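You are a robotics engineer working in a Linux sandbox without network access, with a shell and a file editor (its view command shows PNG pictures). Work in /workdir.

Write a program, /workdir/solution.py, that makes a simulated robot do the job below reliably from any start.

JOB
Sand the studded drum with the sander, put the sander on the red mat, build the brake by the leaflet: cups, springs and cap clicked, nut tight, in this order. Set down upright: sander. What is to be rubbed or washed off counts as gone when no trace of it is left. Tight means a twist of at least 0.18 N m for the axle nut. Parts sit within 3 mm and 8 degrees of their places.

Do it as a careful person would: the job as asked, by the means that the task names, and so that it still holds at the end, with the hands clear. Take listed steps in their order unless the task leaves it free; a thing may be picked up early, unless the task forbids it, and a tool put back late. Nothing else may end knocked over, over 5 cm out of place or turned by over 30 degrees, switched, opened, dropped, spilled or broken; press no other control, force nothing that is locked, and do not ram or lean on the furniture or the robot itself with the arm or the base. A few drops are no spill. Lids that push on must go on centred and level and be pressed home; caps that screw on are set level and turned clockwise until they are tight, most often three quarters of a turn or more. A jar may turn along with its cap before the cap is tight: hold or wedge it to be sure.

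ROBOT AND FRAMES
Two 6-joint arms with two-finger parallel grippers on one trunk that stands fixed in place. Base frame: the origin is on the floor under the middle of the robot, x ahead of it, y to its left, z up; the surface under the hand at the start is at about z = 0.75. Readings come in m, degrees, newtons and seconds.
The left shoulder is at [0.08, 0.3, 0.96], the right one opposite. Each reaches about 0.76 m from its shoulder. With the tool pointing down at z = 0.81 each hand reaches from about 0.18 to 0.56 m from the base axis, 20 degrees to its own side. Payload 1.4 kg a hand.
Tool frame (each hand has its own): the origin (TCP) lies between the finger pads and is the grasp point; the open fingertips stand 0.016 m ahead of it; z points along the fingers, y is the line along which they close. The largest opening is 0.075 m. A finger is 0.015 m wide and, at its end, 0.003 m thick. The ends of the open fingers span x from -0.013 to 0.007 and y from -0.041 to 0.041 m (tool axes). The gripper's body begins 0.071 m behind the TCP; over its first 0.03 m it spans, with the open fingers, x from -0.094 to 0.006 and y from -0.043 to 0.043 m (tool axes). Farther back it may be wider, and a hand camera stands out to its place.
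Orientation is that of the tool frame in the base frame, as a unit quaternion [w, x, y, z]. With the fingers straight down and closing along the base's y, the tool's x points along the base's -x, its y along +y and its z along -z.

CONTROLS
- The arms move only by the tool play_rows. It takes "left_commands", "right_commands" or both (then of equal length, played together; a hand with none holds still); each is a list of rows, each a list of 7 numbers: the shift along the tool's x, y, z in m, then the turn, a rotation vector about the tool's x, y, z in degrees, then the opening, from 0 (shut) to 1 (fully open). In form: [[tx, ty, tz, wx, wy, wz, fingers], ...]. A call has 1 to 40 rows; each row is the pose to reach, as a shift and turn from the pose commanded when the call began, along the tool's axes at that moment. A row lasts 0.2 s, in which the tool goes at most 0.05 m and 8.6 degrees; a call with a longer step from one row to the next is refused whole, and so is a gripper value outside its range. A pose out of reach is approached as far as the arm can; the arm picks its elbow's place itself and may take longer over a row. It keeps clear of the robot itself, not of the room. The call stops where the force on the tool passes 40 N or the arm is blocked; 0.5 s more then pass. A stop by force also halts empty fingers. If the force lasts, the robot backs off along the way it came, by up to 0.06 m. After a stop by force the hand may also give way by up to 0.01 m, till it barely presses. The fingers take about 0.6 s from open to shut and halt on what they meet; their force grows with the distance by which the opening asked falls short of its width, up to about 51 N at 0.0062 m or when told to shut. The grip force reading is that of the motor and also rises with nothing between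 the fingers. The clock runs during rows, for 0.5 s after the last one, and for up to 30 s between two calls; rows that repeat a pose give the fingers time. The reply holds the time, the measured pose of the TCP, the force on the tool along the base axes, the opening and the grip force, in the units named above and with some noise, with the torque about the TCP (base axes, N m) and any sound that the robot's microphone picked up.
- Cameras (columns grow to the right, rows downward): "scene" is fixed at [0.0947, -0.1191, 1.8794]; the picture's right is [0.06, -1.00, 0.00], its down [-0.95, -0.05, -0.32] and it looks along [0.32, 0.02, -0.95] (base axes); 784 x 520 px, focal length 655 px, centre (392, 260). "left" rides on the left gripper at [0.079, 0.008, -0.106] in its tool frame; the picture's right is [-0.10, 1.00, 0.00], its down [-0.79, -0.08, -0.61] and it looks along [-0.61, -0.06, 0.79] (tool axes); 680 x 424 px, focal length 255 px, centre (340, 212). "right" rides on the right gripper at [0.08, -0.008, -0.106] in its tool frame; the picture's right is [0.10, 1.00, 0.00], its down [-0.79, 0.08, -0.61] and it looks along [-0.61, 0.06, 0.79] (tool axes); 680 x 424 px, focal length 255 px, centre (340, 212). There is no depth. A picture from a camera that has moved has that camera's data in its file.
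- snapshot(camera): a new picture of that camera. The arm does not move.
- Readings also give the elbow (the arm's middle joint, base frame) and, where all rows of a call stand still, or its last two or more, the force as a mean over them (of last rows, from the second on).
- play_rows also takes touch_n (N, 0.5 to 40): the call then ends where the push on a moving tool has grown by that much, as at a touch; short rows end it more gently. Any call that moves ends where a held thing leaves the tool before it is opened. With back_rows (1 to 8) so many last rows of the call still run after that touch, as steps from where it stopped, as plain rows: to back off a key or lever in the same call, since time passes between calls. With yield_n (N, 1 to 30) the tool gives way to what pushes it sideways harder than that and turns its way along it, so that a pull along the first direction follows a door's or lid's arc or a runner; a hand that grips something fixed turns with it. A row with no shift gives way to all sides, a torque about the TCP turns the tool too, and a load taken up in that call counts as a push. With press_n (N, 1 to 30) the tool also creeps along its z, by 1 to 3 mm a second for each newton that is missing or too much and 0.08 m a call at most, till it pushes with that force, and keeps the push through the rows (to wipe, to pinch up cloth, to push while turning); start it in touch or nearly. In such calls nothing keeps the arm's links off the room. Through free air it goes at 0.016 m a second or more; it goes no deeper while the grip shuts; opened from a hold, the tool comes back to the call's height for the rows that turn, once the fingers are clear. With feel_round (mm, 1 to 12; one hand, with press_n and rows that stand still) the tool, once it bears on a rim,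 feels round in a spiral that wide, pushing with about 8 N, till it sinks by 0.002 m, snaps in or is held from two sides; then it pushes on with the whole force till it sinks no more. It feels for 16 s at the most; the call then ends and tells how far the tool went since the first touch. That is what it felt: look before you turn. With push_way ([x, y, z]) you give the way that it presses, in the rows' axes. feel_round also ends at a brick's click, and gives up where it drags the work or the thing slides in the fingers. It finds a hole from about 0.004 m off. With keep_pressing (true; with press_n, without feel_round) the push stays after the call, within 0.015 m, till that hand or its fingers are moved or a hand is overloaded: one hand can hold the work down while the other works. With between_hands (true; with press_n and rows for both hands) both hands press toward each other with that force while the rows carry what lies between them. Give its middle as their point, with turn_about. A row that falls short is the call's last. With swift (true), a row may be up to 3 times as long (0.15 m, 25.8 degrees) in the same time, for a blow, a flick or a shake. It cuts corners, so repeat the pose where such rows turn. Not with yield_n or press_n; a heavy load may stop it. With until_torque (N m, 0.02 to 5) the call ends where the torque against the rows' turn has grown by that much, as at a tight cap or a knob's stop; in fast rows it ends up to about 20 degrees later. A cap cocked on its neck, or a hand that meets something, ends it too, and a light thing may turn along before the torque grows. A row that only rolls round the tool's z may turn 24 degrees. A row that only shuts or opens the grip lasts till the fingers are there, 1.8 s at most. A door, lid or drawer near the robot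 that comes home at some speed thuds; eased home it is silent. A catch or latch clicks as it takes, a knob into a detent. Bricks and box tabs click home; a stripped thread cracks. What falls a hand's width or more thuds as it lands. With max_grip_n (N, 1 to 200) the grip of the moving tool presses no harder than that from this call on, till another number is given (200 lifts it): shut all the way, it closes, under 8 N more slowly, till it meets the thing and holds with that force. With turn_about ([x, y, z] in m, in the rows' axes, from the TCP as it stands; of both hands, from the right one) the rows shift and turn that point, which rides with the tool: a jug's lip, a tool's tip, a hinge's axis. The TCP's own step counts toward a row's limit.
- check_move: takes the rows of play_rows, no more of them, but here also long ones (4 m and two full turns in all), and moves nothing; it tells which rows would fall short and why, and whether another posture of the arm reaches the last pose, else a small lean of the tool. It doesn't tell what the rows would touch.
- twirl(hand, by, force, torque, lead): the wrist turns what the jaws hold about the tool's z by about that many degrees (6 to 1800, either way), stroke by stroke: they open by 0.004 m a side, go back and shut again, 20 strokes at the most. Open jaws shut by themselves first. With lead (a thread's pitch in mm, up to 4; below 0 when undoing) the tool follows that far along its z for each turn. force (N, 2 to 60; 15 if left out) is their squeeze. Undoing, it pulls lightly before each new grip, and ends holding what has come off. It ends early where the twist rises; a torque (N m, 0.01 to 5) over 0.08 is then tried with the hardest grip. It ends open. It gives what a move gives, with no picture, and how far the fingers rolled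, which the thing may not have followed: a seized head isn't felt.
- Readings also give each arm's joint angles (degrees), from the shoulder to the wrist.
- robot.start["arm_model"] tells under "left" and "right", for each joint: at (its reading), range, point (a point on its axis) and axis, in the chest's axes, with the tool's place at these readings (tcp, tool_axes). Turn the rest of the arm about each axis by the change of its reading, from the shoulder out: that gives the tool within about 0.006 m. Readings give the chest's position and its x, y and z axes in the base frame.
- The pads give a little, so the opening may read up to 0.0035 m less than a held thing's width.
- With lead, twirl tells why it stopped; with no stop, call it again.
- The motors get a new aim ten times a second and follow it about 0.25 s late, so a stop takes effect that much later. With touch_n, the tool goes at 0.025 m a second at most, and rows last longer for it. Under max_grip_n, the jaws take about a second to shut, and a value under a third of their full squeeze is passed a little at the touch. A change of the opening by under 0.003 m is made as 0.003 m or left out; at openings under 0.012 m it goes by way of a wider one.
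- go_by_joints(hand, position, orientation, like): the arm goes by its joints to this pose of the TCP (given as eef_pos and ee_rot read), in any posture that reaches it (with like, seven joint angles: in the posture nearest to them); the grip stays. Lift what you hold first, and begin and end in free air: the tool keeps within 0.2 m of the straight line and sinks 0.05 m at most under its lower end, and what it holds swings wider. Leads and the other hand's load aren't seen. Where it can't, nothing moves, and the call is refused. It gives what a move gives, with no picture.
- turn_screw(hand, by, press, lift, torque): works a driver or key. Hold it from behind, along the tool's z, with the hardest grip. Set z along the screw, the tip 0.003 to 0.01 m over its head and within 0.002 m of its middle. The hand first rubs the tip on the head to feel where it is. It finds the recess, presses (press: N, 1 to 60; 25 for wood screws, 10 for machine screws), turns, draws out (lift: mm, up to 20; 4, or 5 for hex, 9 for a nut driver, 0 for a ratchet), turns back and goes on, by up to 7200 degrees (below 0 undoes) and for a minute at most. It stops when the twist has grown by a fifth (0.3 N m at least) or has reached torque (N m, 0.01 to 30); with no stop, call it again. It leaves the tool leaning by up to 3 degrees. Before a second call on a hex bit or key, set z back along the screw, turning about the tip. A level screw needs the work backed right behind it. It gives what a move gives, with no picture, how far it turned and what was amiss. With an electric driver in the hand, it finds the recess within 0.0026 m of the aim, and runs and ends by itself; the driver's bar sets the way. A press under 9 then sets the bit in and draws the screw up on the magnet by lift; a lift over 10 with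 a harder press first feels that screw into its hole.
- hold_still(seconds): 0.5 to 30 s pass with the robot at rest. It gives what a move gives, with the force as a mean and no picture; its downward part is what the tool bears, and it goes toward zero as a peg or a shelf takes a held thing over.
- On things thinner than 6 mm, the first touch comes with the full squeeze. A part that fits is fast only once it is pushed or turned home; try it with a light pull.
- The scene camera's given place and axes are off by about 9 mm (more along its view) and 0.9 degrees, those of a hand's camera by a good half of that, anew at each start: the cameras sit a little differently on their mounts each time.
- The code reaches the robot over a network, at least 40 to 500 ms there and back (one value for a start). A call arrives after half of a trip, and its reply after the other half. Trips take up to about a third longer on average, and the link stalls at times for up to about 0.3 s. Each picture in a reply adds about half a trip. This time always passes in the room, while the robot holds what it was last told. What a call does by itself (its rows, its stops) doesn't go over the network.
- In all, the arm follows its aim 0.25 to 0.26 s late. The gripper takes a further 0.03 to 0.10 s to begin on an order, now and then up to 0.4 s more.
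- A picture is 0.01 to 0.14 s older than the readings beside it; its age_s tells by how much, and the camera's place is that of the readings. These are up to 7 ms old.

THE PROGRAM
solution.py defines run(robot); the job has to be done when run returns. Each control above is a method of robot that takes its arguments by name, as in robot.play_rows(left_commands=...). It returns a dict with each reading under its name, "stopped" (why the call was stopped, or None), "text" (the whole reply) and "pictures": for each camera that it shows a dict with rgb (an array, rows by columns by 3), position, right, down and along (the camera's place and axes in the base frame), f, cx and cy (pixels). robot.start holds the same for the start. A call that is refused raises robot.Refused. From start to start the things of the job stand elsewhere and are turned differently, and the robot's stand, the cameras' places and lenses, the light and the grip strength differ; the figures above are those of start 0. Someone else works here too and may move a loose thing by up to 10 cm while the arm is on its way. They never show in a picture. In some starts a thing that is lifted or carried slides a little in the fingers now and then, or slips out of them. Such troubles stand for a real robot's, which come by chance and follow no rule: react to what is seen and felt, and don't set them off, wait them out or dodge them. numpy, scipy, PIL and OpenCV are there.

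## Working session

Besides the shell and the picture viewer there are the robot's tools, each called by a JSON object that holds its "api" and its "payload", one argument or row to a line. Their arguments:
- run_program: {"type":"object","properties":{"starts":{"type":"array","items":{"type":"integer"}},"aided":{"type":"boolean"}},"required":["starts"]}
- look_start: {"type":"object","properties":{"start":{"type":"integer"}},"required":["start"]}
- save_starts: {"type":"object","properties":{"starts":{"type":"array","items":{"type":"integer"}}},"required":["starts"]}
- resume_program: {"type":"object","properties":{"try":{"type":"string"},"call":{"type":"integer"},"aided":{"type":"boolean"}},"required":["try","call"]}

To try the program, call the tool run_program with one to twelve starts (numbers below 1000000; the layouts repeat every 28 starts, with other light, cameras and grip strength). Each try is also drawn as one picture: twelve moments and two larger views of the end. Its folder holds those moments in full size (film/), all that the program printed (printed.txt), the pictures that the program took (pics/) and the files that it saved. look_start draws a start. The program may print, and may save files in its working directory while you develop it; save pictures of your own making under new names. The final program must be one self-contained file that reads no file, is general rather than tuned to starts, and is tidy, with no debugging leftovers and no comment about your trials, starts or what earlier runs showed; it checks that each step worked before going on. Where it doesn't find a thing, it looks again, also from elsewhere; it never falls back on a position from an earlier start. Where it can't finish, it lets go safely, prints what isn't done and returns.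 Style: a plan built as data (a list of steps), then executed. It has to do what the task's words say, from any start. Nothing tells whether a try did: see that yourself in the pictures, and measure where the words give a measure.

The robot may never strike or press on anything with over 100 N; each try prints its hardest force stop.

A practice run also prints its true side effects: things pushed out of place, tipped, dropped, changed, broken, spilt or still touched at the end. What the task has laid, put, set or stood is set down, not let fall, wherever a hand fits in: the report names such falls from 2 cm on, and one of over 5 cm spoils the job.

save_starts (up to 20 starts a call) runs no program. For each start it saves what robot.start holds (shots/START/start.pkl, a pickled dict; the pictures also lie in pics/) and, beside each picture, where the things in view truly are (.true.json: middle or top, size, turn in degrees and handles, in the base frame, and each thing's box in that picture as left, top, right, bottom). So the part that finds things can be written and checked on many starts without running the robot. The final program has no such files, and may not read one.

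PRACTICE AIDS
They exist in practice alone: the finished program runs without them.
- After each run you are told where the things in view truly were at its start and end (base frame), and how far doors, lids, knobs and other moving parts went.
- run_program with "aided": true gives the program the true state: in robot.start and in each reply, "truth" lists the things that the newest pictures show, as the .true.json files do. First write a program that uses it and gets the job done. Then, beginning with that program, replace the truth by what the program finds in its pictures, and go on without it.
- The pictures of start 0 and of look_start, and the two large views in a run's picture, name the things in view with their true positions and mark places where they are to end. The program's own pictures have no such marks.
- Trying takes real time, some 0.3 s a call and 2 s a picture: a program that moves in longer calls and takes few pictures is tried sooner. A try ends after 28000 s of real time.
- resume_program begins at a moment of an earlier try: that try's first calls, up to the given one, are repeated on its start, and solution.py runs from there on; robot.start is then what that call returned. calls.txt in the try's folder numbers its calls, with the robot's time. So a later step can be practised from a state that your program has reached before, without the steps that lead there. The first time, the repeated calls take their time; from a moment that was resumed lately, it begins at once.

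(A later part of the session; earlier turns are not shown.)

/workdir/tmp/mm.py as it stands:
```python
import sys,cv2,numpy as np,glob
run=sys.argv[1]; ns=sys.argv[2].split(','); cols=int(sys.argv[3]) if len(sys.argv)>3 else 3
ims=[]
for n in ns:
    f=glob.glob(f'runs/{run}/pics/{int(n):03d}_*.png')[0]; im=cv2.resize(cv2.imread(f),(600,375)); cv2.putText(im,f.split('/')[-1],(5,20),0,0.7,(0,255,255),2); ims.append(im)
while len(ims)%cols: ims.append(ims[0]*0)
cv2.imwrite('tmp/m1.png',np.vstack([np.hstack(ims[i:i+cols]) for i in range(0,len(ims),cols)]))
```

{"api": "run_program", "payload": {
  "starts": [224,225,226,227,228,229,230,231,232,233,234,235]
}}

```text
start 224: the program ran to its end; ended at 2161 s after 1225 calls; force stops 0; side effects: none; picture: runs/103_start224/film.png
truly, at the start (base frame, m): sander middle [0.367, -0.126, 0.768], turned -90.0 degrees; studded drum middle [0.523, -0.371, 0.798], turned 101.0 degrees; red mat top [0.36, -0.32, 0.755], turned -90.0 degrees; wheel cylinder middle [0.629, 0.152, 0.763], turned 180.0 degrees; relined shoe middle [0.464, 0.366, 0.764], turned 89.0 degrees; wheel bearing middle [0.477, 0.453, 0.756], turned 87.0 degrees; relined shoe middle [0.465, 0.161, 0.764], turned -76.0 degrees; wheel bearing middle [0.388, -0.208, 0.756], turned 142.0 degrees; spacer tube middle [0.457, 0.276, 0.772], turned 149.0 degrees; axle washer middle [0.365, -0.015, 0.763], turned -90.0 degrees; hold-down cup middle [0.32, 0.405, 0.756], turned -104.0 degrees; hold-down cup middle [0.343, 0.332, 0.756], turned -99.0 degrees; return spring middle [0.555, 0.267, 0.754], turned -125.0 degrees; return spring middle [0.724, 0.267, 0.754], turned -31.0 degrees; axle nut middle [0.465, -0.121, 0.756],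 turned -44.0 degrees; dust cap middle [0.601, 0.418, 0.765], turned -26.0 degrees
truly, at the end (base frame, m): sander middle [0.356, -0.322, 0.773], turned -92.0 degrees; studded drum middle [0.545, 0.02, 0.841], turned 119.0 degrees; dust cap middle [0.545, 0.02, 0.898], turned -69.0 degrees; cork-lined disc middle [0.455, -0.58, 0.819], turned 0.0 degrees; cork-lined disc middle [0.455, -0.55, 0.819], turned 0.0 degrees; cork-lined disc middle [0.455, -0.61, 0.819], turned 0.0 degrees; cork-lined disc middle [0.455, -0.64, 0.819], turned 0.0 degrees; cork-lined disc middle [0.455, -0.67, 0.819], turned 0.0 degrees; steel disc middle [0.455, -0.7, 0.818], turned 90.0 degrees; steel disc middle [0.455, -0.73, 0.818], turned 90.0 degrees; steel disc middle [0.455, -0.76, 0.818], turned 90.0 degrees; steel disc middle [0.455, -0.79, 0.818], turned -90.0 degrees
click the near spring in: the spring was out of reach and has been drawn nearer
The job is done.

start 225: the program ran to its end; ended at 2172 s after 1197 calls; force stops 0; side effects: none; picture: runs/103_start225/film.png
truly, at the start (base frame, m): sander middle [0.335, -0.04, 0.768], turned -12.0 degrees; studded drum middle [0.565, -0.189, 0.798], turned -159.0 degrees; red mat top [0.36, -0.27, 0.755], turned -90.0 degrees; wheel cylinder middle [0.403, -0.074, 0.763], turned 101.0 degrees; relined shoe middle [0.43, 0.446, 0.764], turned 99.0 degrees; wheel bearing middle [0.452, 0.222, 0.756], turned 77.0 degrees; relined shoe middle [0.435, 0.317, 0.764], turned -92.0 degrees; wheel bearing middle [0.374, 0.11, 0.756], turned 39.0 degrees; spacer tube middle [0.3, 0.31, 0.772], turned -127.0 degrees; axle washer middle [0.365, 0.035, 0.763], turned -90.0 degrees; hold-down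 cup middle [0.31, 0.485, 0.756], turned -35.0 degrees; hold-down cup middle [0.336, 0.403, 0.756], turned 92.0 degrees; return spring middle [0.606, 0.207, 0.754], turned 10.0 degrees; return spring middle [0.738, 0.347, 0.754], turned -35.0 degrees; axle nut middle [0.432, -0.012, 0.756], turned -23.0 degrees; dust cap middle [0.599, 0.395, 0.765], turned 43.0 degrees
truly, at the end (base frame, m): sander middle [0.357, -0.268, 0.773], turned -136.0 degrees; studded drum middle [0.545, 0.07, 0.841], turned -134.0 degrees; red mat top [0.36, -0.27, 0.755], turned -90.0 degrees; dust cap middle [0.545, 0.07, 0.898], turned -2.0 degrees; cork-lined disc middle [0.455, -0.59, 0.819], turned 0.0 degrees; cork-lined disc middle [0.455, -0.56, 0.819], turned 0.0 degrees; cork-lined disc middle [0.455, -0.62, 0.819], turned 0.0 degrees; cork-lined disc middle [0.455, -0.53, 0.819], turned 0.0 degrees; steel disc middle [0.455, -0.65, 0.818], turned 90.0 degrees; cork-lined disc middle [0.455, -0.5, 0.819], turned 0.0 degrees; steel disc middle [0.455, -0.68, 0.818], turned 90.0 degrees; steel disc middle [0.455, -0.71, 0.818], turned 90.0 degrees; steel disc middle [0.455, -0.74, 0.818], turned -90.0 degrees
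click the near spring in: the spring was out of reach and has been drawn nearer
click the near spring in: the spring was out of reach and has been drawn nearer
The job is done.

start 226: the program ran to its end; ended at 1567 s after 912 calls; force stops 1, the hardest at 95 N; side effects: none; picture: runs/103_start226/film.png
truly, at the start (base frame, m): sander middle [0.227, -0.125, 0.768], turned -100.0 degrees; studded drum middle [0.456, -0.133, 0.798], turned -69.0 degrees; red mat top [0.26, -0.22, 0.755], turned -90.0 degrees; wheel cylinder middle [0.223, 0.292, 0.763], turned -157.0 degrees; relined shoe middle [0.345, 0.468, 0.764], turned 118.0 degrees; wheel bearing middle [0.207, 0.11, 0.756], turned -92.0 degrees; relined shoe middle [0.334, 0.321, 0.764], turned -86.0 degrees; wheel bearing middle [0.27, 0.219, 0.756], turned 85.0 degrees; spacer tube middle [0.297, -0.008, 0.772], turned 30.0 degrees; hold-down cup middle [0.225, 0.497, 0.756], turned 74.0 degrees; hold-down cup middle [0.237, 0.41, 0.756], turned -74.0 degrees; return spring middle [0.47, 0.283, 0.754], turned 177.0 degrees; return spring middle [0.423, 0.251, 0.754], turned -15.0 degrees; axle nut middle [0.202, -0.002, 0.756], turned 58.0 degrees; dust cap middle [0.552, 0.442, 0.765], turned 35.0 degrees; cork-lined disc middle [0.355, -0.45, 0.819], turned 0.0 degrees
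truly, at the end (base frame, m): sander middle [0.256, -0.222, 0.773], turned -121.0 degrees; studded drum middle [0.445, 0.12, 0.841], turned -49.0 degrees; red mat top [0.26, -0.22, 0.755], turned -90.0 degrees; wheel bearing middle [0.445, 0.12, 0.883], turned 36.0 degrees; axle washer middle [0.218, 0.065, 0.751], turned 54.0 degrees; axle nut middle [0.202, -0.002, 0.756], turned 58.0 degrees; dust cap middle [0.552, 0.442, 0.765], turned 35.0 degrees; cork-lined disc middle [0.355, -0.57, 0.819], turned 0.0 degrees; steel disc middle [0.355, -0.6, 0.818], turned 90.0 degrees; cork-lined disc middle [0.355, -0.54, 0.819], turned 0.0 degrees; steel disc middle [0.355, -0.63, 0.818], turned 90.0 degrees; cork-lined disc middle [0.355, -0.51, 0.819], turned 0.0 degrees; steel disc middle [0.355, -0.66, 0.818], turned 90.0 degrees; cork-lined disc middle [0.355, -0.48, 0.819], turned 0.0 degrees; steel disc middle [0.355, -0.69, 0.818], turned -90.0 degrees; cork-lined disc middle [0.355, -0.45, 0.819], turned 0.0 degrees
slide the inner bearing down the spindle: something is in the way at the bearing
slide the inner bearing down the spindle: something is in the way at the bearing
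lay the washer on: the washer is not where it should be
lay the washer on: the washer is out of reach
lay the washer on: the washer is out of reach
lay the washer on: the washer is out of reach
lay the washer on: the washer is out of reach
lay the washer on: the washer is out of reach
lay the washer on: the washer is out of reach
lay the washer on: the washer is out of reach
lay the washer on: the washer is out of reach
lay the washer on: the washer is out of reach
lay the washer on: the washer is out of reach
lay the washer on: the washer is out of reach
lay the washer on: the washer is out of reach
lay the washer on: the washer is out of reach
Not done: lay the washer on; set the nut on the spindle; tighten the nut; click the cap on

start 227: the program ran to its end; ended at 1781 s after 1088 calls; force stops 0; side effects: none; picture: runs/103_start227/film.png
truly, at the start (base frame, m): sander middle [0.309, 0.084, 0.768], turned 87.0 degrees; studded drum middle [0.5, -0.048, 0.798], turned 147.0 degrees; red mat top [0.31, -0.12, 0.755], turned -90.0 degrees; relined shoe middle [0.441, 0.582, 0.764], turned 89.0 degrees; wheel bearing middle [0.313, 0.341, 0.756], turned -170.0 degrees; relined shoe middle [0.429, 0.457, 0.764], turned -84.0 degrees; wheel bearing middle [0.396, 0.377, 0.756], turned -172.0 degrees; spacer tube middle [0.253, 0.275, 0.772], turned -36.0 degrees; axle washer middle [0.315, 0.185, 0.763], turned -90.0 degrees; hold-down cup middle [0.337, 0.534, 0.756], turned 82.0 degrees; hold-down cup middle [0.274, 0.476, 0.756], turned -118.0 degrees; return spring middle [0.596, 0.339, 0.754], turned -1.0 degrees; return spring middle [0.599, 0.506, 0.754], turned -13.0 degrees; axle nut middle [0.258, 0.131, 0.756], turned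 -68.0 degrees; dust cap middle [0.565, 0.577, 0.765], turned 91.0 degrees; cork-lined disc middle [0.405, -0.35, 0.819], turned 0.0 degrees
truly, at the end (base frame, m): sander middle [0.306, -0.122, 0.773], turned 134.0 degrees; studded drum middle [0.495, 0.22, 0.841], turned 127.0 degrees; red mat top [0.31, -0.12, 0.755], turned -90.0 degrees; dust cap middle [0.495, 0.22, 0.898], turned 46.0 degrees; steel disc middle [0.405, -0.59, 0.818], turned -90.0 degrees; steel disc middle [0.405, -0.56, 0.818], turned 90.0 degrees; steel disc middle [0.405, -0.53, 0.818], turned 90.0 degrees; steel disc middle [0.405, -0.5, 0.818], turned 90.0 degrees; cork-lined disc middle [0.405, -0.47, 0.819], turned 0.0 degrees; cork-lined disc middle [0.405, -0.44, 0.819], turned 0.0 degrees; cork-lined disc middle [0.405, -0.41, 0.819], turned 0.0 degrees; cork-lined disc middle [0.405, -0.38, 0.819], turned 0.0 degrees
The job is done.

start 228: the program ran to its end; ended at 1729 s after 1117 calls; force stops 0; side effects: none; picture: runs/103_start228/film.png
truly, at the start (base frame, m): sander middle [0.358, -0.043, 0.768], turned -68.0 degrees; studded drum middle [0.544, -0.273, 0.798], turned 36.0 degrees; red mat top [0.41, -0.22, 0.755], turned -90.0 degrees; wheel cylinder middle [0.39, 0.324, 0.763], turned 3.0 degrees; relined shoe middle [0.528, 0.503, 0.764], turned 96.0 degrees; wheel bearing middle [0.36, 0.486, 0.756], turned 12.0 degrees; relined shoe middle [0.498, 0.281, 0.764], turned 2.0 degrees; wheel bearing middle [0.36, 0.151, 0.756], turned 179.0 degrees; spacer tube middle [0.589, -0.022, 0.772], turned -118.0 degrees; axle washer middle [0.415, 0.085, 0.763], turned -90.0 degrees; hold-down cup middle [0.454, 0.414, 0.756], turned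 -64.0 degrees; hold-down cup middle [0.363, 0.398, 0.756], turned 105.0 degrees; return spring middle [0.651, 0.357, 0.754], turned -7.0 degrees; return spring middle [0.68, 0.239, 0.754], turned 98.0 degrees; axle nut middle [0.419, 0.01, 0.756], turned -68.0 degrees; dust cap middle [0.769, 0.375, 0.765], turned 109.0 degrees
truly, at the end (base frame, m): sander middle [0.404, -0.222, 0.773], turned -77.0 degrees; studded drum middle [0.595, 0.12, 0.841], turned 57.0 degrees; red mat top [0.41, -0.22, 0.755], turned -90.0 degrees; dust cap middle [0.595, 0.12, 0.898], turned 94.0 degrees; cork-lined disc middle [0.505, -0.57, 0.819], turned 0.0 degrees; cork-lined disc middle [0.505, -0.54, 0.819], turned 0.0 degrees; steel disc middle [0.505, -0.6, 0.818], turned 90.0 degrees; steel disc middle [0.505, -0.63, 0.818], turned 90.0 degrees; cork-lined disc middle [0.505, -0.51, 0.819], turned 0.0 degrees; steel disc middle [0.505, -0.66, 0.818], turned 90.0 degrees; cork-lined disc middle [0.505, -0.48, 0.819], turned 0.0 degrees; steel disc middle [0.505, -0.69, 0.818], turned -90.0 degrees; cork-lined disc middle [0.505, -0.45, 0.819], turned 0.0 degrees
truly, parts that move: light switch rocker turns from -7 (shut) to 7 (open) degrees: 7 at the start, 7 to 7 on the way, 7 at the end
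click the far spring in: the spring was out of reach and has been drawn nearer
click the cap on: the cap was out of reach and has been drawn nearer
The job is done.

start 229: the program ran to its end; ended at 2267 s after 1371 calls; force stops 1, the hardest at 40 N; side effects: none; picture: runs/103_start229/film.png
truly, at the start (base frame, m): sander middle [0.331, -0.212, 0.768], turned -19.0 degrees; studded drum middle [0.573, -0.327, 0.798], turned -104.0 degrees; red mat top [0.36, -0.32, 0.755], turned -90.0 degrees; wheel cylinder middle [0.497, 0.185, 0.763], turned 38.0 degrees; relined shoe middle [0.434, 0.408, 0.764], turned 83.0 degrees; wheel bearing middle [0.406, 0.076, 0.756], turned 166.0 degrees; relined shoe middle [0.468, 0.292, 0.764], turned -115.0 degrees; wheel bearing middle [0.404, 0.175, 0.756], turned -71.0 degrees; spacer tube middle [0.308, 0.246, 0.772], turned 95.0 degrees; axle washer middle [0.365, -0.015, 0.763], turned -90.0 degrees; hold-down cup middle [0.297, 0.437, 0.756], turned -68.0 degrees; hold-down cup middle [0.368, 0.334, 0.756], turned -149.0 degrees; return spring middle [0.585, 0.22, 0.762], turned -90.0 degrees; return spring middle [0.648, 0.183, 0.754], turned 56.0 degrees; axle nut middle [0.391, -0.14, 0.756], turned -106.0 degrees; dust cap middle [0.711, 0.34, 0.765], turned 123.0 degrees
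truly, at the end (base frame, m): sander middle [0.356, -0.319, 0.773], turned 90.0 degrees; studded drum middle [0.545, 0.02, 0.841], turned -140.0 degrees; red mat top [0.36, -0.32, 0.755], turned -90.0 degrees; dust cap middle [0.545, 0.02, 0.898], turned 83.0 degrees; cork-lined disc middle [0.455, -0.58, 0.819], turned 0.0 degrees; cork-lined disc middle [0.455, -0.55, 0.819], turned 0.0 degrees; cork-lined disc middle [0.455, -0.61, 0.819], turned 0.0 degrees; cork-lined disc middle [0.455, -0.64, 0.819], turned 0.0 degrees; cork-lined disc middle [0.455, -0.67, 0.819], turned 0.0 degrees; steel disc middle [0.455, -0.7, 0.818], turned 90.0 degrees; steel disc middle [0.455, -0.73, 0.818], turned 90.0 degrees; steel disc middle [0.455, -0.76, 0.818], turned 90.0 degrees; steel disc middle [0.455, -0.79, 0.818], turned -90.0 degrees
sand the drum: the sander is not where it should be
sand the drum: the sander had tipped over and has been set up again
lay the washer on: the washer is not where it should be
click the cap on: the cap is not where it should be
The job is done.

start 230: the program ran to its end; ended at 2207 s after 1052 calls; force stops 1, the hardest at 40 N; side effects: none; picture: runs/103_start230/film.png
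truly, at the start (base frame, m): sander middle [0.333, -0.004, 0.768], turned 89.0 degrees; studded drum middle [0.525, -0.188, 0.798], turned 90.0 degrees; red mat top [0.31, -0.22, 0.755], turned -90.0 degrees; wheel cylinder middle [0.454, -0.064, 0.763], turned -2.0 degrees; relined shoe middle [0.428, 0.486, 0.764], turned 91.0 degrees; wheel bearing middle [0.314, 0.484, 0.756], turned -94.0 degrees; relined shoe middle [0.429, 0.392, 0.764], turned -92.0 degrees; wheel bearing middle [0.361, 0.151, 0.756], turned 123.0 degrees; spacer tube middle [0.297, 0.225, 0.772], turned 79.0 degrees; axle washer middle [0.315, 0.085, 0.763], turned -90.0 degrees; hold-down cup middle [0.321, 0.427, 0.756], turned -10.0 degrees; hold-down cup middle [0.418, 0.312, 0.756], turned -56.0 degrees; return spring middle [0.491, 0.283, 0.754], turned 58.0 degrees; return spring middle [0.595, 0.32, 0.762], turned -90.0 degrees; axle nut middle [0.488, 0.001, 0.756], turned -101.0 degrees; dust cap middle [0.564, 0.453, 0.765], turned -28.0 degrees
truly, at the end (base frame, m): sander middle [0.308, -0.219, 0.773], turned 59.0 degrees; studded drum middle [0.495, 0.12, 0.841], turned 56.0 degrees; dust cap middle [0.495, 0.12, 0.898], turned -55.0 degrees; cork-lined disc middle [0.405, -0.57, 0.819], turned 0.0 degrees; steel disc middle [0.405, -0.6, 0.818], turned 90.0 degrees; cork-lined disc middle [0.405, -0.54, 0.819], turned 0.0 degrees; steel disc middle [0.405, -0.63, 0.818], turned 90.0 degrees; cork-lined disc middle [0.405, -0.51, 0.819], turned 0.0 degrees; steel disc middle [0.405, -0.66, 0.818], turned 90.0 degrees; cork-lined disc middle [0.405, -0.48, 0.819], turned 0.0 degrees; steel disc middle [0.405, -0.69, 0.818], turned -90.0 degrees; cork-lined disc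 middle [0.405, -0.45, 0.819], turned 0.0 degrees
sand the drum: the drum is not where it should be
The job is done.

start 231: the program ran to its end; ended at 2051 s after 1174 calls; force stops 0; side effects: none; picture: runs/103_start231/film.png
truly, at the start (base frame, m): sander middle [0.37, -0.052, 0.768], turned -5.0 degrees; studded drum middle [0.547, -0.283, 0.798], turned -92.0 degrees; red mat top [0.36, -0.27, 0.755], turned -90.0 degrees; wheel cylinder middle [0.516, 0.245, 0.763], turned 56.0 degrees; relined shoe middle [0.45, 0.443, 0.764], turned 104.0 degrees; wheel bearing middle [0.601, 0.178, 0.756], turned 94.0 degrees; relined shoe middle [0.415, 0.173, 0.764], turned 165.0 degrees; wheel bearing middle [0.323, 0.175, 0.756], turned 84.0 degrees; spacer tube middle [0.652, -0.104, 0.772], turned 76.0 degrees; axle washer middle [0.365, 0.035, 0.763], turned -90.0 degrees; hold-down cup middle [0.354, 0.423, 0.756], turned -5.0 degrees; hold-down cup middle [0.321, 0.264, 0.756], turned 78.0 degrees; return spring middle [0.585, 0.27, 0.762], turned -90.0 degrees; return spring middle [0.645, 0.27, 0.762], turned -90.0 degrees; axle nut middle [0.525, -0.121, 0.756], turned 42.0 degrees; dust cap middle [0.713, 0.447, 0.765], turned 67.0 degrees
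truly, at the end (base frame, m): sander middle [0.356, -0.272, 0.773], turned -30.0 degrees; studded drum middle [0.545, 0.07, 0.841], turned -132.0 degrees; red mat top [0.36, -0.27, 0.755], turned -90.0 degrees; dust cap middle [0.545, 0.07, 0.898], turned 22.0 degrees; cork-lined disc middle [0.455, -0.59, 0.819], turned 0.0 degrees; cork-lined disc middle [0.455, -0.56, 0.819], turned 0.0 degrees; cork-lined disc middle [0.455, -0.62, 0.819], turned 0.0 degrees; cork-lined disc middle [0.455, -0.53, 0.819], turned 0.0 degrees; steel disc middle [0.455, -0.65, 0.818], turned 90.0 degrees; cork-lined disc middle [0.455, -0.5, 0.819], turned 0.0 degrees; steel disc middle [0.455, -0.68, 0.818], turned 90.0 degrees; steel disc middle [0.455, -0.71, 0.818], turned 90.0 degrees; steel disc middle [0.455, -0.74, 0.818], turned -90.0 degrees
find the things: the backing plate is nowhere to be seen
click the cap on: the cap was out of reach and has been drawn nearer
The job is done.

start 232: the program ran to its end; ended at 2118 s after 1127 calls; force stops 0; side effects: none; picture: runs/103_start232/film.png
truly, at the start (base frame, m): sander middle [0.327, -0.13, 0.768], turned -166.0 degrees; studded drum middle [0.518, -0.31, 0.798], turned 7.0 degrees; red mat top [0.31, -0.32, 0.755], turned -90.0 degrees; wheel cylinder middle [0.772, 0.255, 0.763], turned -157.0 degrees; relined shoe middle [0.452, 0.379, 0.764], turned 111.0 degrees; wheel bearing middle [0.279, 0.096, 0.756], turned -62.0 degrees; relined shoe middle [0.432, 0.153, 0.764], turned -82.0 degrees; wheel bearing middle [0.363, 0.069, 0.756], turned 17.0 degrees; spacer tube middle [0.34, -0.209, 0.772], turned 151.0 degrees; axle washer middle [0.315, -0.015, 0.763], turned -90.0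 degrees; hold-down cup middle [0.331, 0.441, 0.756], turned 160.0 degrees; hold-down cup middle [0.432, 0.237, 0.756], turned 101.0 degrees; return spring middle [0.614, 0.287, 0.754], turned 171.0 degrees; return spring middle [0.588, 0.141, 0.754], turned -126.0 degrees; axle nut middle [0.395, -0.142, 0.756], turned -48.0 degrees; dust cap middle [0.706, 0.373, 0.765], turned 19.0 degrees
truly, at the end (base frame, m): sander middle [0.307, -0.317, 0.773], turned 14.0 degrees; studded drum middle [0.495, 0.02, 0.841], turned 32.0 degrees; red mat top [0.31, -0.32, 0.755], turned -90.0 degrees; dust cap middle [0.495, 0.02, 0.898], turned -9.0 degrees; cork-lined disc middle [0.405, -0.58, 0.819], turned 0.0 degrees; cork-lined disc middle [0.405, -0.61, 0.819], turned 0.0 degrees; cork-lined disc middle [0.405, -0.55, 0.819], turned 0.0 degrees; cork-lined disc middle [0.405, -0.64, 0.819], turned 0.0 degrees; cork-lined disc middle [0.405, -0.67, 0.819], turned 0.0 degrees; steel disc middle [0.405, -0.7, 0.818], turned 90.0 degrees; steel disc middle [0.405, -0.73, 0.818], turned 90.0 degrees; steel disc middle [0.405, -0.76, 0.818], turned 90.0 degrees; steel disc middle [0.405, -0.79, 0.818], turned -90.0 degrees
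click the far spring in: the spring is not where it should be
click the far spring in: the spring has rolled over
The job is done.

start 233: the program ran to its end; ended at 1986 s after 1288 calls; force stops 0; side effects: none; picture: runs/103_start233/film.png
truly, at the start (base frame, m): sander middle [0.325, -0.17, 0.768], turned -1.0 degrees; studded drum middle [0.511, -0.27, 0.798], turned -90.0 degrees; red mat top [0.31, -0.32, 0.755], turned -90.0 degrees; wheel cylinder middle [0.757, 0.262, 0.763], turned 131.0 degrees; relined shoe middle [0.438, 0.381, 0.764], turned 91.0 degrees; wheel bearing middle [0.464, 0.267, 0.756], turned 11.0 degrees; relined shoe middle [0.364, 0.144, 0.764], turned -84.0 degrees; wheel bearing middle [0.338, 0.287, 0.756], turned 98.0 degrees; spacer tube middle [0.28, 0.307, 0.772], turned -141.0 degrees; axle washer middle [0.315, -0.015, 0.763], turned -90.0 degrees; hold-down cup middle [0.335, 0.417, 0.756], turned -149.0 degrees; hold-down cup middle [0.353, 0.217, 0.756], turned 95.0 degrees; return spring middle [0.549, 0.322, 0.754], turned 123.0 degrees; axle nut middle [0.366, -0.085, 0.756], turned 124.0 degrees; dust cap middle [0.64, 0.38, 0.765], turned 82.0 degrees; cork-lined disc middle [0.405, -0.55, 0.819], turned 0.0 degrees
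truly, at the end (base frame, m): sander middle [0.306, -0.317, 0.773], turned -166.0 degrees; studded drum middle [0.495, 0.02, 0.841], turned -60.0 degrees; red mat top [0.31, -0.32, 0.755], turned -90.0 degrees; dust cap middle [0.495, 0.02, 0.898], turned 50.0 degrees; cork-lined disc middle [0.405, -0.58, 0.819], turned 0.0 degrees; cork-lined disc middle [0.405, -0.55, 0.819], turned 0.0 degrees; cork-lined disc middle [0.405, -0.61, 0.819], turned 0.0 degrees; cork-lined disc middle [0.405, -0.64, 0.819], turned 0.0 degrees; cork-lined disc middle [0.405, -0.67, 0.819], turned 0.0 degrees; steel disc middle [0.405, -0.7, 0.818], turned 90.0 degrees; steel disc middle [0.405, -0.73, 0.818], turned 90.0 degrees; steel disc middle [0.405, -0.76, 0.818], turned 90.0 degrees; steel disc middle [0.405, -0.79, 0.818], turned -90.0 degrees
sand the drum: the drum is not where it should be
lower the drum over the shoes: the drum cannot be brought within reach of both hands
The job is done.

start 234: the program ran to its end; ended at 1989 s after 1188 calls; force stops 0; side effects: none; picture: runs/103_start234/film.png
truly, at the start (base frame, m): sander middle [0.375, -0.229, 0.768], turned -90.0 degrees; studded drum middle [0.531, -0.201, 0.798], turned 92.0 degrees; red mat top [0.31, -0.27, 0.755], turned -90.0 degrees; wheel cylinder middle [0.637, 0.17, 0.763], turned -38.0 degrees; relined shoe middle [0.46, 0.442, 0.764], turned 104.0 degrees; wheel bearing middle [0.288, 0.468, 0.756], turned -126.0 degrees; relined shoe middle [0.332, 0.164, 0.764], turned 49.0 degrees; wheel bearing middle [0.287, -0.043, 0.756], turned 63.0 degrees; spacer tube middle [0.368, 0.263, 0.772], turned -107.0 degrees; axle washer middle [0.315, 0.035, 0.763],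 turned -90.0 degrees; hold-down cup middle [0.379, 0.309, 0.756], turned 110.0 degrees; hold-down cup middle [0.296, 0.309, 0.756], turned -95.0 degrees; return spring middle [0.484, 0.254, 0.754], turned 122.0 degrees; return spring middle [0.601, 0.361, 0.754], turned 169.0 degrees; axle nut middle [0.38, -0.063, 0.756], turned 116.0 degrees; dust cap middle [0.769, 0.292, 0.765], turned -95.0 degrees
truly, at the end (base frame, m): sander middle [0.305, -0.269, 0.773], turned -137.0 degrees; studded drum middle [0.495, 0.07, 0.841], turned 131.0 degrees; red mat top [0.31, -0.27, 0.755], turned -90.0 degrees; dust cap middle [0.495, 0.07, 0.898], turned -105.0 degrees; cork-lined disc middle [0.405, -0.56, 0.819], turned 0.0 degrees; cork-lined disc middle [0.405, -0.59, 0.819], turned 0.0 degrees; cork-lined disc middle [0.405, -0.53, 0.819], turned 0.0 degrees; cork-lined disc middle [0.405, -0.62, 0.819], turned 0.0 degrees; cork-lined disc middle [0.405, -0.5, 0.819], turned 0.0 degrees; steel disc middle [0.405, -0.65, 0.818], turned 90.0 degrees; steel disc middle [0.405, -0.68, 0.818], turned 90.0 degrees; steel disc middle [0.405, -0.71, 0.818], turned 90.0 degrees; steel disc middle [0.405, -0.74, 0.818], turned -90.0 degrees
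truly, parts that move: light switch rocker turns from -7 (shut) to 7 (open) degrees: 7 at the start, 7 to 7 on the way, 7 at the end
set the wheel cylinder in its pocket: the wheel cylinder sat askew
click the cap on: the cap was out of reach and has been drawn nearer
The job is done.

start 235: the program ran to its end; ended at 1830 s after 1070 calls; force stops 0; side effects: none; picture: runs/103_start235/film.png
truly, at the start (base frame, m): sander middle [0.303, -0.164, 0.768], turned 72.0 degrees; studded drum middle [0.463, -0.282, 0.798], turned 15.0 degrees; red mat top [0.31, -0.32, 0.755], turned -90.0 degrees; wheel cylinder middle [0.39, 0.173, 0.763], turned 35.0 degrees; relined shoe middle [0.436, 0.403, 0.764], turned 92.0 degrees; wheel bearing middle [0.298, 0.224, 0.756], turned -130.0 degrees; relined shoe middle [0.422, 0.261, 0.764], turned -89.0 degrees; wheel bearing middle [0.31, 0.131, 0.756], turned -16.0 degrees; spacer tube middle [0.374, -0.06, 0.772], turned 21.0 degrees; axle washer middle [0.315, -0.015, 0.763], turned -90.0 degrees; hold-down cup middle [0.279, 0.388, 0.756], turned 13.0 degrees; hold-down cup middle [0.368, 0.336, 0.756], turned 126.0 degrees; return spring middle [0.597, 0.32, 0.754], turned -168.0 degrees; return spring middle [0.6, 0.106, 0.754], turned 71.0 degrees; axle nut middle [0.387, -0.115, 0.756], turned -12.0 degrees; dust cap middle [0.689, 0.398, 0.765], turned -70.0 degrees
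truly, at the end (base frame, m): sander middle [0.307, -0.32, 0.773], turned 90.0 degrees; studded drum middle [0.495, 0.02, 0.841], turned 31.0 degrees; red mat top [0.31, -0.32, 0.755], turned -90.0 degrees; wheel bearing middle [0.495, 0.02, 0.885], turned -163.0 degrees; axle washer middle [0.495, 0.02, 0.893], turned -91.0 degrees; axle nut middle [0.387, -0.115, 0.756], turned -12.0 degrees; dust cap middle [0.689, 0.398, 0.765], turned -70.0 degrees; cork-lined disc middle [0.405, -0.58, 0.819], turned 0.0 degrees; cork-lined disc middle [0.405, -0.61, 0.819], turned 0.0 degrees; cork-lined disc middle [0.405, -0.55, 0.819], turned 0.0 degrees; cork-lined disc middle [0.405, -0.64, 0.819], turned 0.0 degrees; cork-lined disc middle [0.405, -0.67, 0.819], turned 0.0 degrees; steel disc middle [0.405, -0.7, 0.818], turned 90.0 degrees; steel disc middle [0.405, -0.73, 0.818], turned 90.0 degrees; steel disc middle [0.405, -0.76, 0.818], turned 90.0 degrees; steel disc middle [0.405, -0.79, 0.818], turned -90.0 degrees
truly, parts that move: light switch rocker turns from -7 (shut) to 7 (open) degrees: 7 at the start, 7 to 7 on the way, 7 at the end
lay the washer on: the washer sat askew
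lay the washer on: the washer is out of reach
lay the washer on: the washer is out of reach
lay the washer on: the washer is nowhere to be seen
Not done: lay the washer on; set the nut on the spindle; tighten the nut; click the cap on
```

```bash
cd /workdir; cat runs/103_start226/printed.txt | head -8; grep -n -v "play_rows$\|snapshot$\|hold_still$" runs/103_start226/calls.txt | head; ls runs/103_start226/ | tr '\n' ' '; ls runs/103_start226/pics | grep png | sort -n | awk -F_ '$1>380' | tr '\n' ' ' | sed 's/.png//g; s/_right/r/g; s/_left/l/g; s/_scene/s/g'; echo;  ls runs/103_start235/pics | grep png | sort -n | tail -50 | tr '\n' ' '| sed 's/.png//g; s/_right/r/g; s/_left/l/g; s/_scene/s/g'; echo; sed -n 33,145p src/g_hand.py
```

```text
slide the inner bearing down the spindle: something is in the way at the bearing
slide the inner bearing down the spindle: something is in the way at the bearing
lay the washer on: the washer is not where it should be
lay the washer on: the washer is out of reach
lay the washer on: the washer is out of reach
lay the washer on: the washer is out of reach
lay the washer on: the washer is out of reach
lay the washer on: the washer is out of reach
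4:4 2.8 s go_by_joints
7:7 5.6 s go_by_joints
457:457 900.2 s go_by_joints
475:475 929.5 s go_by_joints
551:551 1049.7 s go_by_joints
552:552 1050.5 s go_by_joints
553:553 1051.3 s go_by_joints
554:554 1052.1 s go_by_joints
555:555 1052.9 s go_by_joints
556:556 1053.8 s go_by_joints
calls.txt film film.png pics printed.txt solution.py 384r 386r 388r 397r 400r 404r 412r 415l 417l 423l 426l 428l 434l 436l 438l 442l 444l 448l 468l 483l 487r 489r 506l 508l 523l 525l 535l 537l 540l 557l 561l 563l 565l 571l 573l 577l 587l 591l 594r 597r 609r 611r 613r 628r 632l 634l 643l 645l 647l 656r 658r 667l 668r 669s 722l 723r 724s 730l 731r 732s 756l 757r 758s 762l 763r 764s 801l 802r 803s 816l 817r 820r 822r 827r 829r 834r 841r 852r 856l 858l 868l 870l 872l 887l 889l 891s 893l 895l 897s 899l 901l 903s 905l 907l 909s 911l 913l 915s 917l 919l 921s 923l 925l 927s 929l 931l 933s 935l 937l 939s 941l 943l 945s 947l 949l 951s 953l 955l 957s 959l 961l 963s 
1023l 1025l 1027l 1029l 1031l 1033l 1035l 1038r 1040r 1042r 1044s 1046l 1048l 1050l 1052l 1054l 1056l 1058l 1061r 1063r 1065r 1067s 1069r 1071r 1073s 1075l 1078r 1080s 1082l 1084l 1086l 1088l 1090l 1092l 1094l 1097r 1099r 1101r 1103s 1105l 1107l 1109l 1111l 1113l 1115l 1117l 1120r 1122r 1124r 1126s 
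class Gripper:
    """Where a hand, its fingers and its camera truly are, given the readings."""

    def __init__(self, belief, side, start):
        self.belief, self.side = belief, side
        self.mount = inv(read_pose(start, side)) @ Picture(start["pictures"][side]).told
        self.joints, self.slack = np.delete(start[f"{side}_joint angles"], 2), np.zeros(6)
        self.opening = FULL_OPENING
        self.weight, self.bears = 0.0, np.zeros(3)   # of the load, and where on the tool it hangs
        self.push = np.zeros(3)                      # the force that the tool is to put on what it touches
        self.forget()
        self.read(start)

    def forget(self):
        """Begins with what holds for any such arm. Pictures do not tell how far out things are, all together; its reach does."""
        belief, side, joints = self.belief, self.side, self.joints
        belief.reset((side, "errors"), ERROR_SIGMA.ravel(), ERROR_MEAN.ravel())
        belief.reset((side, "wobble"), WOBBLE)
        belief.reset((side, "foot"), [4.0, 3.0, 2.0, 0.3, 0.5, 0.0])
        belief.reset((side, "mount"), [3.2, 3.2, 5.5, 0.3, 0.3, 0.3])
        belief.reset((side, "jaws"), [0.2])
        usual = tool_pose([*shoulder(side)[:2] + [480, 0], 80], 0, 35)
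        self.joints = inverse(side, usual)
        self.terms = self.error_terms(self.joints, np.zeros(6))
        pose, motion = self.frame(belief.mean)
        belief.tell((adjoint(shift(*-pose[:3, 3])) @ motion)[0], usual[0, 3] - pose[0, 3] + REACH_ERROR[0], REACH_ERROR[1])
        self.joints, self.terms, self.measured = joints, self.error_terms(joints, self.slack), False

    def read(self, reply, way=()):
        """Takes in a reply; way: joint angles that the arm has passed since the last one."""
        joints = inverse(self.side, read_pose(reply, self.side))
        told = np.delete(reply[f"{self.side}_joint angles"], 2)
        if not np.abs(joints - told).max() < 0.5:
            joints = told
        steps = np.diff([self.joints, *way, joints], axis=0)
        for step in steps:
            self.slack = np.clip(self.slack + step / PLAY, -1, 1)
        kept = np.exp(-np.abs(steps).sum(0) / 12)
        self.belief.fade((self.side, "wobble"), kept, WOBBLE * np.sqrt(1 - kept ** 2))
        opening = reply[f"{self.side}_opening"] * 1000
        if opening != self.opening:
            self.belief.reset((self.side, "jaws"), [0.1 if opening > FULL_OPENING - 0.5 else 0.4 if opening else 3.0])
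        self.joints, self.opening = joints, opening
        self.force = np.array(reply[f"{self.side}_ft_force"])
        self.torque = np.array(reply[f"{self.side}_wrist_torque"])
        self.terms = self.error_terms(joints, self.slack)

    def burden(self, joints):
        """The torques on the joints from the load and from the push."""
        point = apply(forward(self.side, joints), self.bears)
        return joint_torques(self.side, joints, -self.weight * UP - self.push, point)

    def error_terms(self, joints, slack):
        torques = weight_torques(self.side, joints) + self.burden(joints) - USUAL_TORQUES
        return np.hstack([np.eye(6), np.diag(torques), -np.diag(slack)])

    def error(self, x):
        blocks = self.belief.blocks
        return self.terms @ x[blocks[self.side, "errors"]] + x[blocks[self.side, "wobble"]]

    def frame(self, x):
        links = link_poses(self.side, self.joints + self.error(x))
        motion, turns = np.zeros((6, len(x))), screws(self.side, links)
        motion[:, self.belief.blocks[self.side, "errors"]] = turns @ self.terms
        motion[:, self.belief.blocks[self.side, "wobble"]] = turns
        motion[:, self.belief.blocks[self.side, "foot"]] = adjoint(shift(*shoulder(self.side)))
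        return self.foot(x) @ links[-1], motion

    def foot(self, x):
        place = shift(*shoulder(self.side))
        return place @ step_pose(x[self.belief.blocks[self.side, "foot"]]) @ inv(place)

    def camera(self, x):
        return self.belief.stepped(x, (self.side, "mount"), self.mount, self.mount, self.frame)

    def finger(self, sign, x):
        (pose, motion), block = self.frame(x), self.belief.blocks[self.side, "jaws"]
        motion[:3, block] = sign * pose[:3, 1:2] / 2
        return pose @ shift(y=sign * (self.opening + x[block][0]) / 2), motion

    @property
    def pose(self):
        return self.frame(self.belief.mean)[0]

    @property
    def eye(self):
        return self.camera(self.belief.mean)[0]

    @property
    def body(self):
        return apply(self.pose, PALM)

    @property
    def fingers(self):
        return np.concatenate([apply(sight.frame(self.belief.mean)[0], sight.shape.faces) for sight in self.sights])

    @property
    def solid(self):
        """All of the hand and the arm that may hide things from another camera."""
        joints = [link[:3, 3] for link in link_poses(self.side, self.joints)[1:5]]
        arm = [apply(along(*pair), BEAM * [1, 1, np.linalg.norm(pair[1] - pair[0])]) for pair in itertools.pairwise(joints)]
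        return np.concatenate([self.body, apply(self.pose, STALK), self.fingers, *arm])

    @property
    def sights(self):
        return [Sight(shape, functools.partial(self.finger, sign)) for sign, shape in FINGERS.items()]


ROWS_PER_CALL, ROW_SHIFT, ROW_TURN = 40, 42.0, 7.5
TREMBLING = 33.0   # with the elbow straighter than this, the arm trembles
FRICTION = np.array([0.3, 0.9, 0.6, 0.55, 0.5, 0.45])           # how far each joint trails its aim
STIFFNESS = np.array([1.4, 1.4, 1.4, 0.175, 0.175, 0.175])       # N m for each degree that it trails
```

View /workdir/runs/103_start226/film.png

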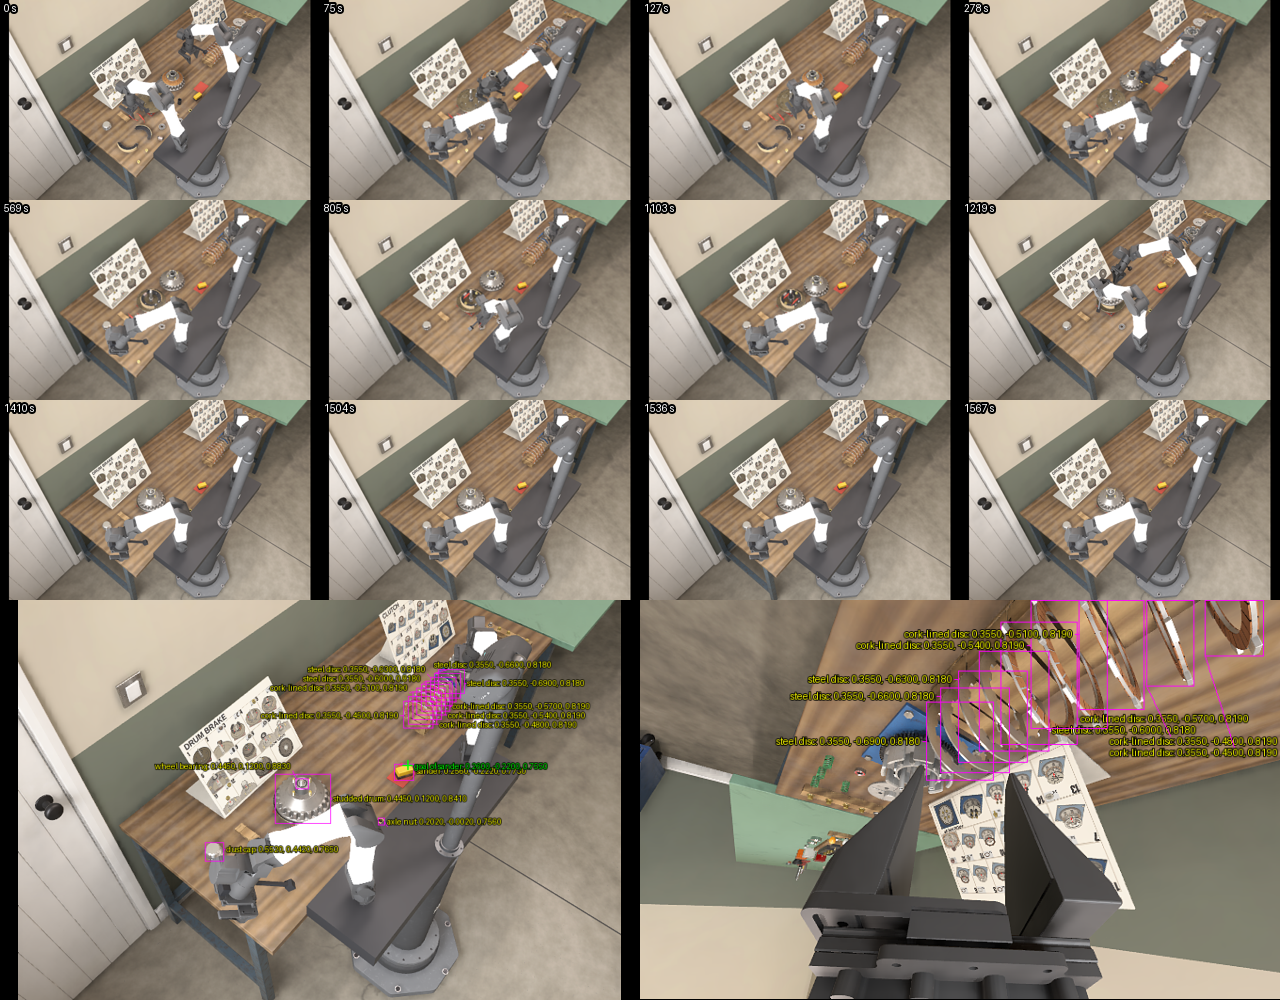

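```bash
cd /workdir && python tmp/mm.py 103_start226 442,444,448,468,483,487,489,506,508,523,525,535,856,858,868,870,872,887,889,893 4 && cp tmp/m1.png tmp/m226.png; sed -n 425,500p runs/103_start226/calls.txt | tr '\n' ';' | sed 's/ play_rows//g; s/ s;/;/g'; echo; sed -n 180,331p src/g_hand.py; ls runs/103_start235/pics | grep png | sort -n | awk -F_ '$1>900 && $1<1030' | tr '\n' ' '| sed 's/.png//g; s/_right/r/g; s/_left/l/g; s/_scene/s/g'
```

```text
425 856.4;426 858.0;427 859.0;428 859.8;429 860.6;430 862.2;431 863.1;432 865.1;433 867.3;434 868.2;435 869.0;436 870.4;437 871.8;438 871.9 s snapshot;439 878.1;440 886.9;441 887.7;442 887.8 s snapshot;443 889.1;444 889.2 s snapshot;445 890.1;446 890.9;447 891.7;448 892.5;449 893.2;450 894.0;451 894.8;452 895.6;453 896.4;454 897.2;455 898.0;456 899.4;457 900.2 s go_by_joints;458 909.3;459 917.2;460 917.2 s snapshot;461 918.4;462 918.4 s snapshot;463 919.3;464 920.1;465 920.9;466 921.7;467 922.5;468 923.3;469 924.1;470 924.9;471 925.6;472 926.4;473 927.2;474 928.7;475 929.5 s go_by_joints;476 935.9;477 936.0 s snapshot;478 937.1;479 937.2 s snapshot;480 938.1;481 939.5;482 940.3;483 941.0;484 941.9;485 942.6;486 944.1;487 945.4;488 945.5 s snapshot;489 953.4;490 953.4 s snapshot;491 954.5;492 955.7;493 955.8 s snapshot;494 956.9;495 957.7;496 958.5;497 959.3;498 960.9;499 962.3;500 963.7;

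class Hand(Gripper):
    stays = False   # where it is, while the other one moves
    grip_limit = HARDEST_GRIP

    def __init__(self, robot, belief, side):
        super().__init__(belief, side, robot.start)
        self.robot, self.aim, self.jaws, self.synced = robot, self.joints.copy(), FULL_OPENING, False
        self.ahead, self.bias = np.zeros(6), np.zeros(6)
        self.held, self.grasp, self.parked, self.clicks = None, None, False, 0
        self.shunned = []   # poses at which something has not worked

    def joints_for(self, pose, short=7.0):
        """The readings at which the tool is truly at a pose, or falls a little short of it."""
        joints = inverse(self.side, inv(self.foot(self.belief.mean)) @ pose, short)
        if np.isnan(joints).any():
            raise Failed(f"the {self.side} arm is too short")
        errors = self.belief.mean[self.belief.blocks[self.side, "errors"]]
        return joints - self.error(self.belief.mean) - (self.error_terms(joints, self.slack) - self.terms) @ errors

    def play(self, aims, jaws=None, **options):
        """Sends joint aims as rows, and tells why the robot stopped, if it did."""
        self.jaws = self.jaws if jaws is None else float(np.clip(jaws, 0, FULL_OPENING))
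        rows, stride = [], 3.0 if options.get("swift") else 1.05
        for ends in itertools.pairwise([self.aim, *np.clip(aims, JOINT_RANGE[0] - 4, JOINT_RANGE[1] + 3)]):
            stretched = min(ends[0][2], ends[1][2]) < TREMBLING + 8
            for count in itertools.count(2 + int(stretched * abs(ends[1][2] - ends[0][2]) / 2)):
                way = np.linspace(*ends, count)
                if all(row_count(*step, ROW_SHIFT) < stride for step in itertools.pairwise(forward(self.side, way))):
                    break
            rows += list(way[1:])
        for first in range(0, len(rows), ROWS_PER_CALL):
            batch = np.array(rows[first:first + ROWS_PER_CALL])
            origin = inv(forward(self.side, self.aim))
            commands = [[*pose_step(origin @ forward(self.side, aim)) / [1e3, 1e3, 1e3, 1, 1, 1], self.jaws / FULL_OPENING]
                        for aim in batch]
            reply = self.call(self.robot.play_rows, **{f"{self.side}_commands": np.array(commands).tolist()}, **options)
            way = list(itertools.accumulate(batch, lambda q, aim: np.clip(q, aim - FRICTION, aim + FRICTION),
                                            initial=self.joints))
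            self.read(reply, way if not reply["stopped"] and np.abs(batch - self.aim).max() > 4 else ())
            self.aim = batch[-1]
            trouble = reply["stopped"] or next((reply[key] for key in reply if "out of reach" in key), None)
            if trouble:
                self.aim, self.synced = self.joints.copy(), False
            self.check_hold()
            if trouble:
                return trouble
        return None

    def squeeze(self, limit):
        """The options for a move that set another limit to the grip."""
        before, self.grip_limit = self.grip_limit, limit
        return {} if limit == before else {"max_grip_n": limit}

    def call(self, control, **arguments):
        try:
            self.reply = control(**arguments)
        except self.robot.Refused as refusal:
            raise Failed(f"the {self.side} arm refused a move: {refusal}") from None
        self.clicks += "snap" in str(self.reply.get("heard"))
        return self.reply

    def check_hold(self):
        if self.held and (self.opening < max(self.grasp.width - 7, self.grasp.width / 3) or "left the tool" in str(self.reply["stopped"])):
            thing, self.held = self.held, None
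            raise Lost(thing)

    def jump(self, aim):
        """Gives the robot a joint aim outright, and tells why it stopped, if it did."""
        pose = forward(self.side, aim)
        quaternion = np.roll(Rotation.from_matrix(pose[:3, :3]).as_quat(), 1)
        try:
            self.read(self.call(self.robot.go_by_joints, hand=self.side, position=((pose[:3, 3] + BENCH) / 1000).tolist(),
                                orientation=quaternion.tolist(), like=np.insert(aim, 2, 0).tolist()))
        except Failed:
            return self.read(self.call(self.robot.hold_still, seconds=0.5)) if self.stays else self.play([aim])
        self.synced = not self.reply["stopped"]
        self.aim = aim if self.synced else self.joints.copy()
        self.check_hold()
        return self.reply["stopped"]

    def relax(self):
        """Stops pushing, and stays where it is."""
        self.push = np.zeros(3)
        self.follow([self.joints])

    def sync(self):
        """In free air: the robot's own aim is unknown after a stop."""
        if not self.synced:
            self.jump(self.aim)

    @property
    def friction(self):
        """The shoulder sticks the more, the more it bears."""
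        return FRICTION + 0.06 * (weight_torques(self.side, self.joints)[1] - 8.5) * np.eye(6)[1]

    def lead(self, way):
        """Aims that draw the joints along a way: each runs ahead by its friction and by its burden."""
        aims, friction = [], self.friction
        for last, joints in zip([self.joints, *way], way):
            self.ahead = np.clip(self.ahead + 6 * (joints - last), -friction, friction)
            aims.append(joints + self.ahead + self.bias - self.burden(joints) / STIFFNESS)
        return aims

    def follow(self, way, jaws=None, **options):
        return self.play(self.lead(way), jaws, **options)

    def line(self, goal, pace=ROW_SHIFT, start=None):
        """The joint readings along a straight line to a pose."""
        start = self.pose if start is None else start
        count = max(1, int(np.ceil(row_count(start, goal, pace))))
        return [self.joints_for(between(start, goal, k / count)) for k in range(1, count + 1)]

    def go(self, goal, pace=ROW_SHIFT, jaws=None, **options):
        return self.follow(self.line(goal, pace), jaws, **options)

    def settle(self, goal, point=(0, 0, 0), tolerance=(1.0, 1.0), tries=6):
        """Brings a point of the tool to where a pose has it, within tolerances sideways and in height."""
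        bias = self.bias
        for attempt in range(tries + 1):
            miss = apply(goal, point) - apply(self.pose, point)
            off = max(np.hypot(*miss[:2]) / tolerance[0], abs(miss[2]) / tolerance[1])
            if off < 1 or attempt == tries:
                self.bias = self.bias if off < 2.5 else bias   # else it was not friction that held it up
                return off
            self.play([self.nudge(self.joints_for(goal))])

    def nudge(self, target):
        """The aim that works the joints, which have stuck short of a target, on towards it."""
        error, friction = target - self.joints, self.friction
        self.ahead = np.clip(np.where(error * self.ahead < 0, 0.4 * self.ahead, self.ahead) + 3 * error, -friction, friction)
        self.bias = np.clip(self.bias + np.where(np.abs(self.ahead) == friction, 0.3 * error.clip(-1, 1), 0), -1.2, 1.2)
        return target + self.ahead + self.bias - self.burden(target) / STIFFNESS

    @property
    def points(self):
        """Points all over the hand and the forearm."""
        elbow, wrist, swing = (link[:3, 3] for link in link_poses(self.side, self.joints)[2:5])
        centres = np.r_[apply(self.pose, HAND_BALLS[:, :3]), np.linspace(elbow, wrist, 8), [swing]]
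        radii = np.r_[HAND_BALLS[:, 3], [ARM_RADIUS] * 9]
        skin = centres[:, None] + radii[:, None, None] * ALL_ROUND
        return np.r_[skin.reshape(-1, 3), apply(self.pose, finger_points(self.opening))]

    def snapshot(self):
        return Picture(self.robot.snapshot(camera=self.side)["pictures"][self.side])


def tool_pose(position, yaw, pitch, roll=0.0):
    """The fingers point down, then are raised by pitch towards the heading yaw."""
    return shift(*position) @ rz(yaw) @ ry(180 - pitch) @ rz(roll)


915r 918l 920l 930l 932l 934l 944l 946l 948l 957l 959l 961l 975l 978r 980r 985r 987r 991r 997r 999r 1001r 1003r 1011l 1013l 1015s 1017l 1019l 1021s 1023l 1025l 1027l 1029l 
```

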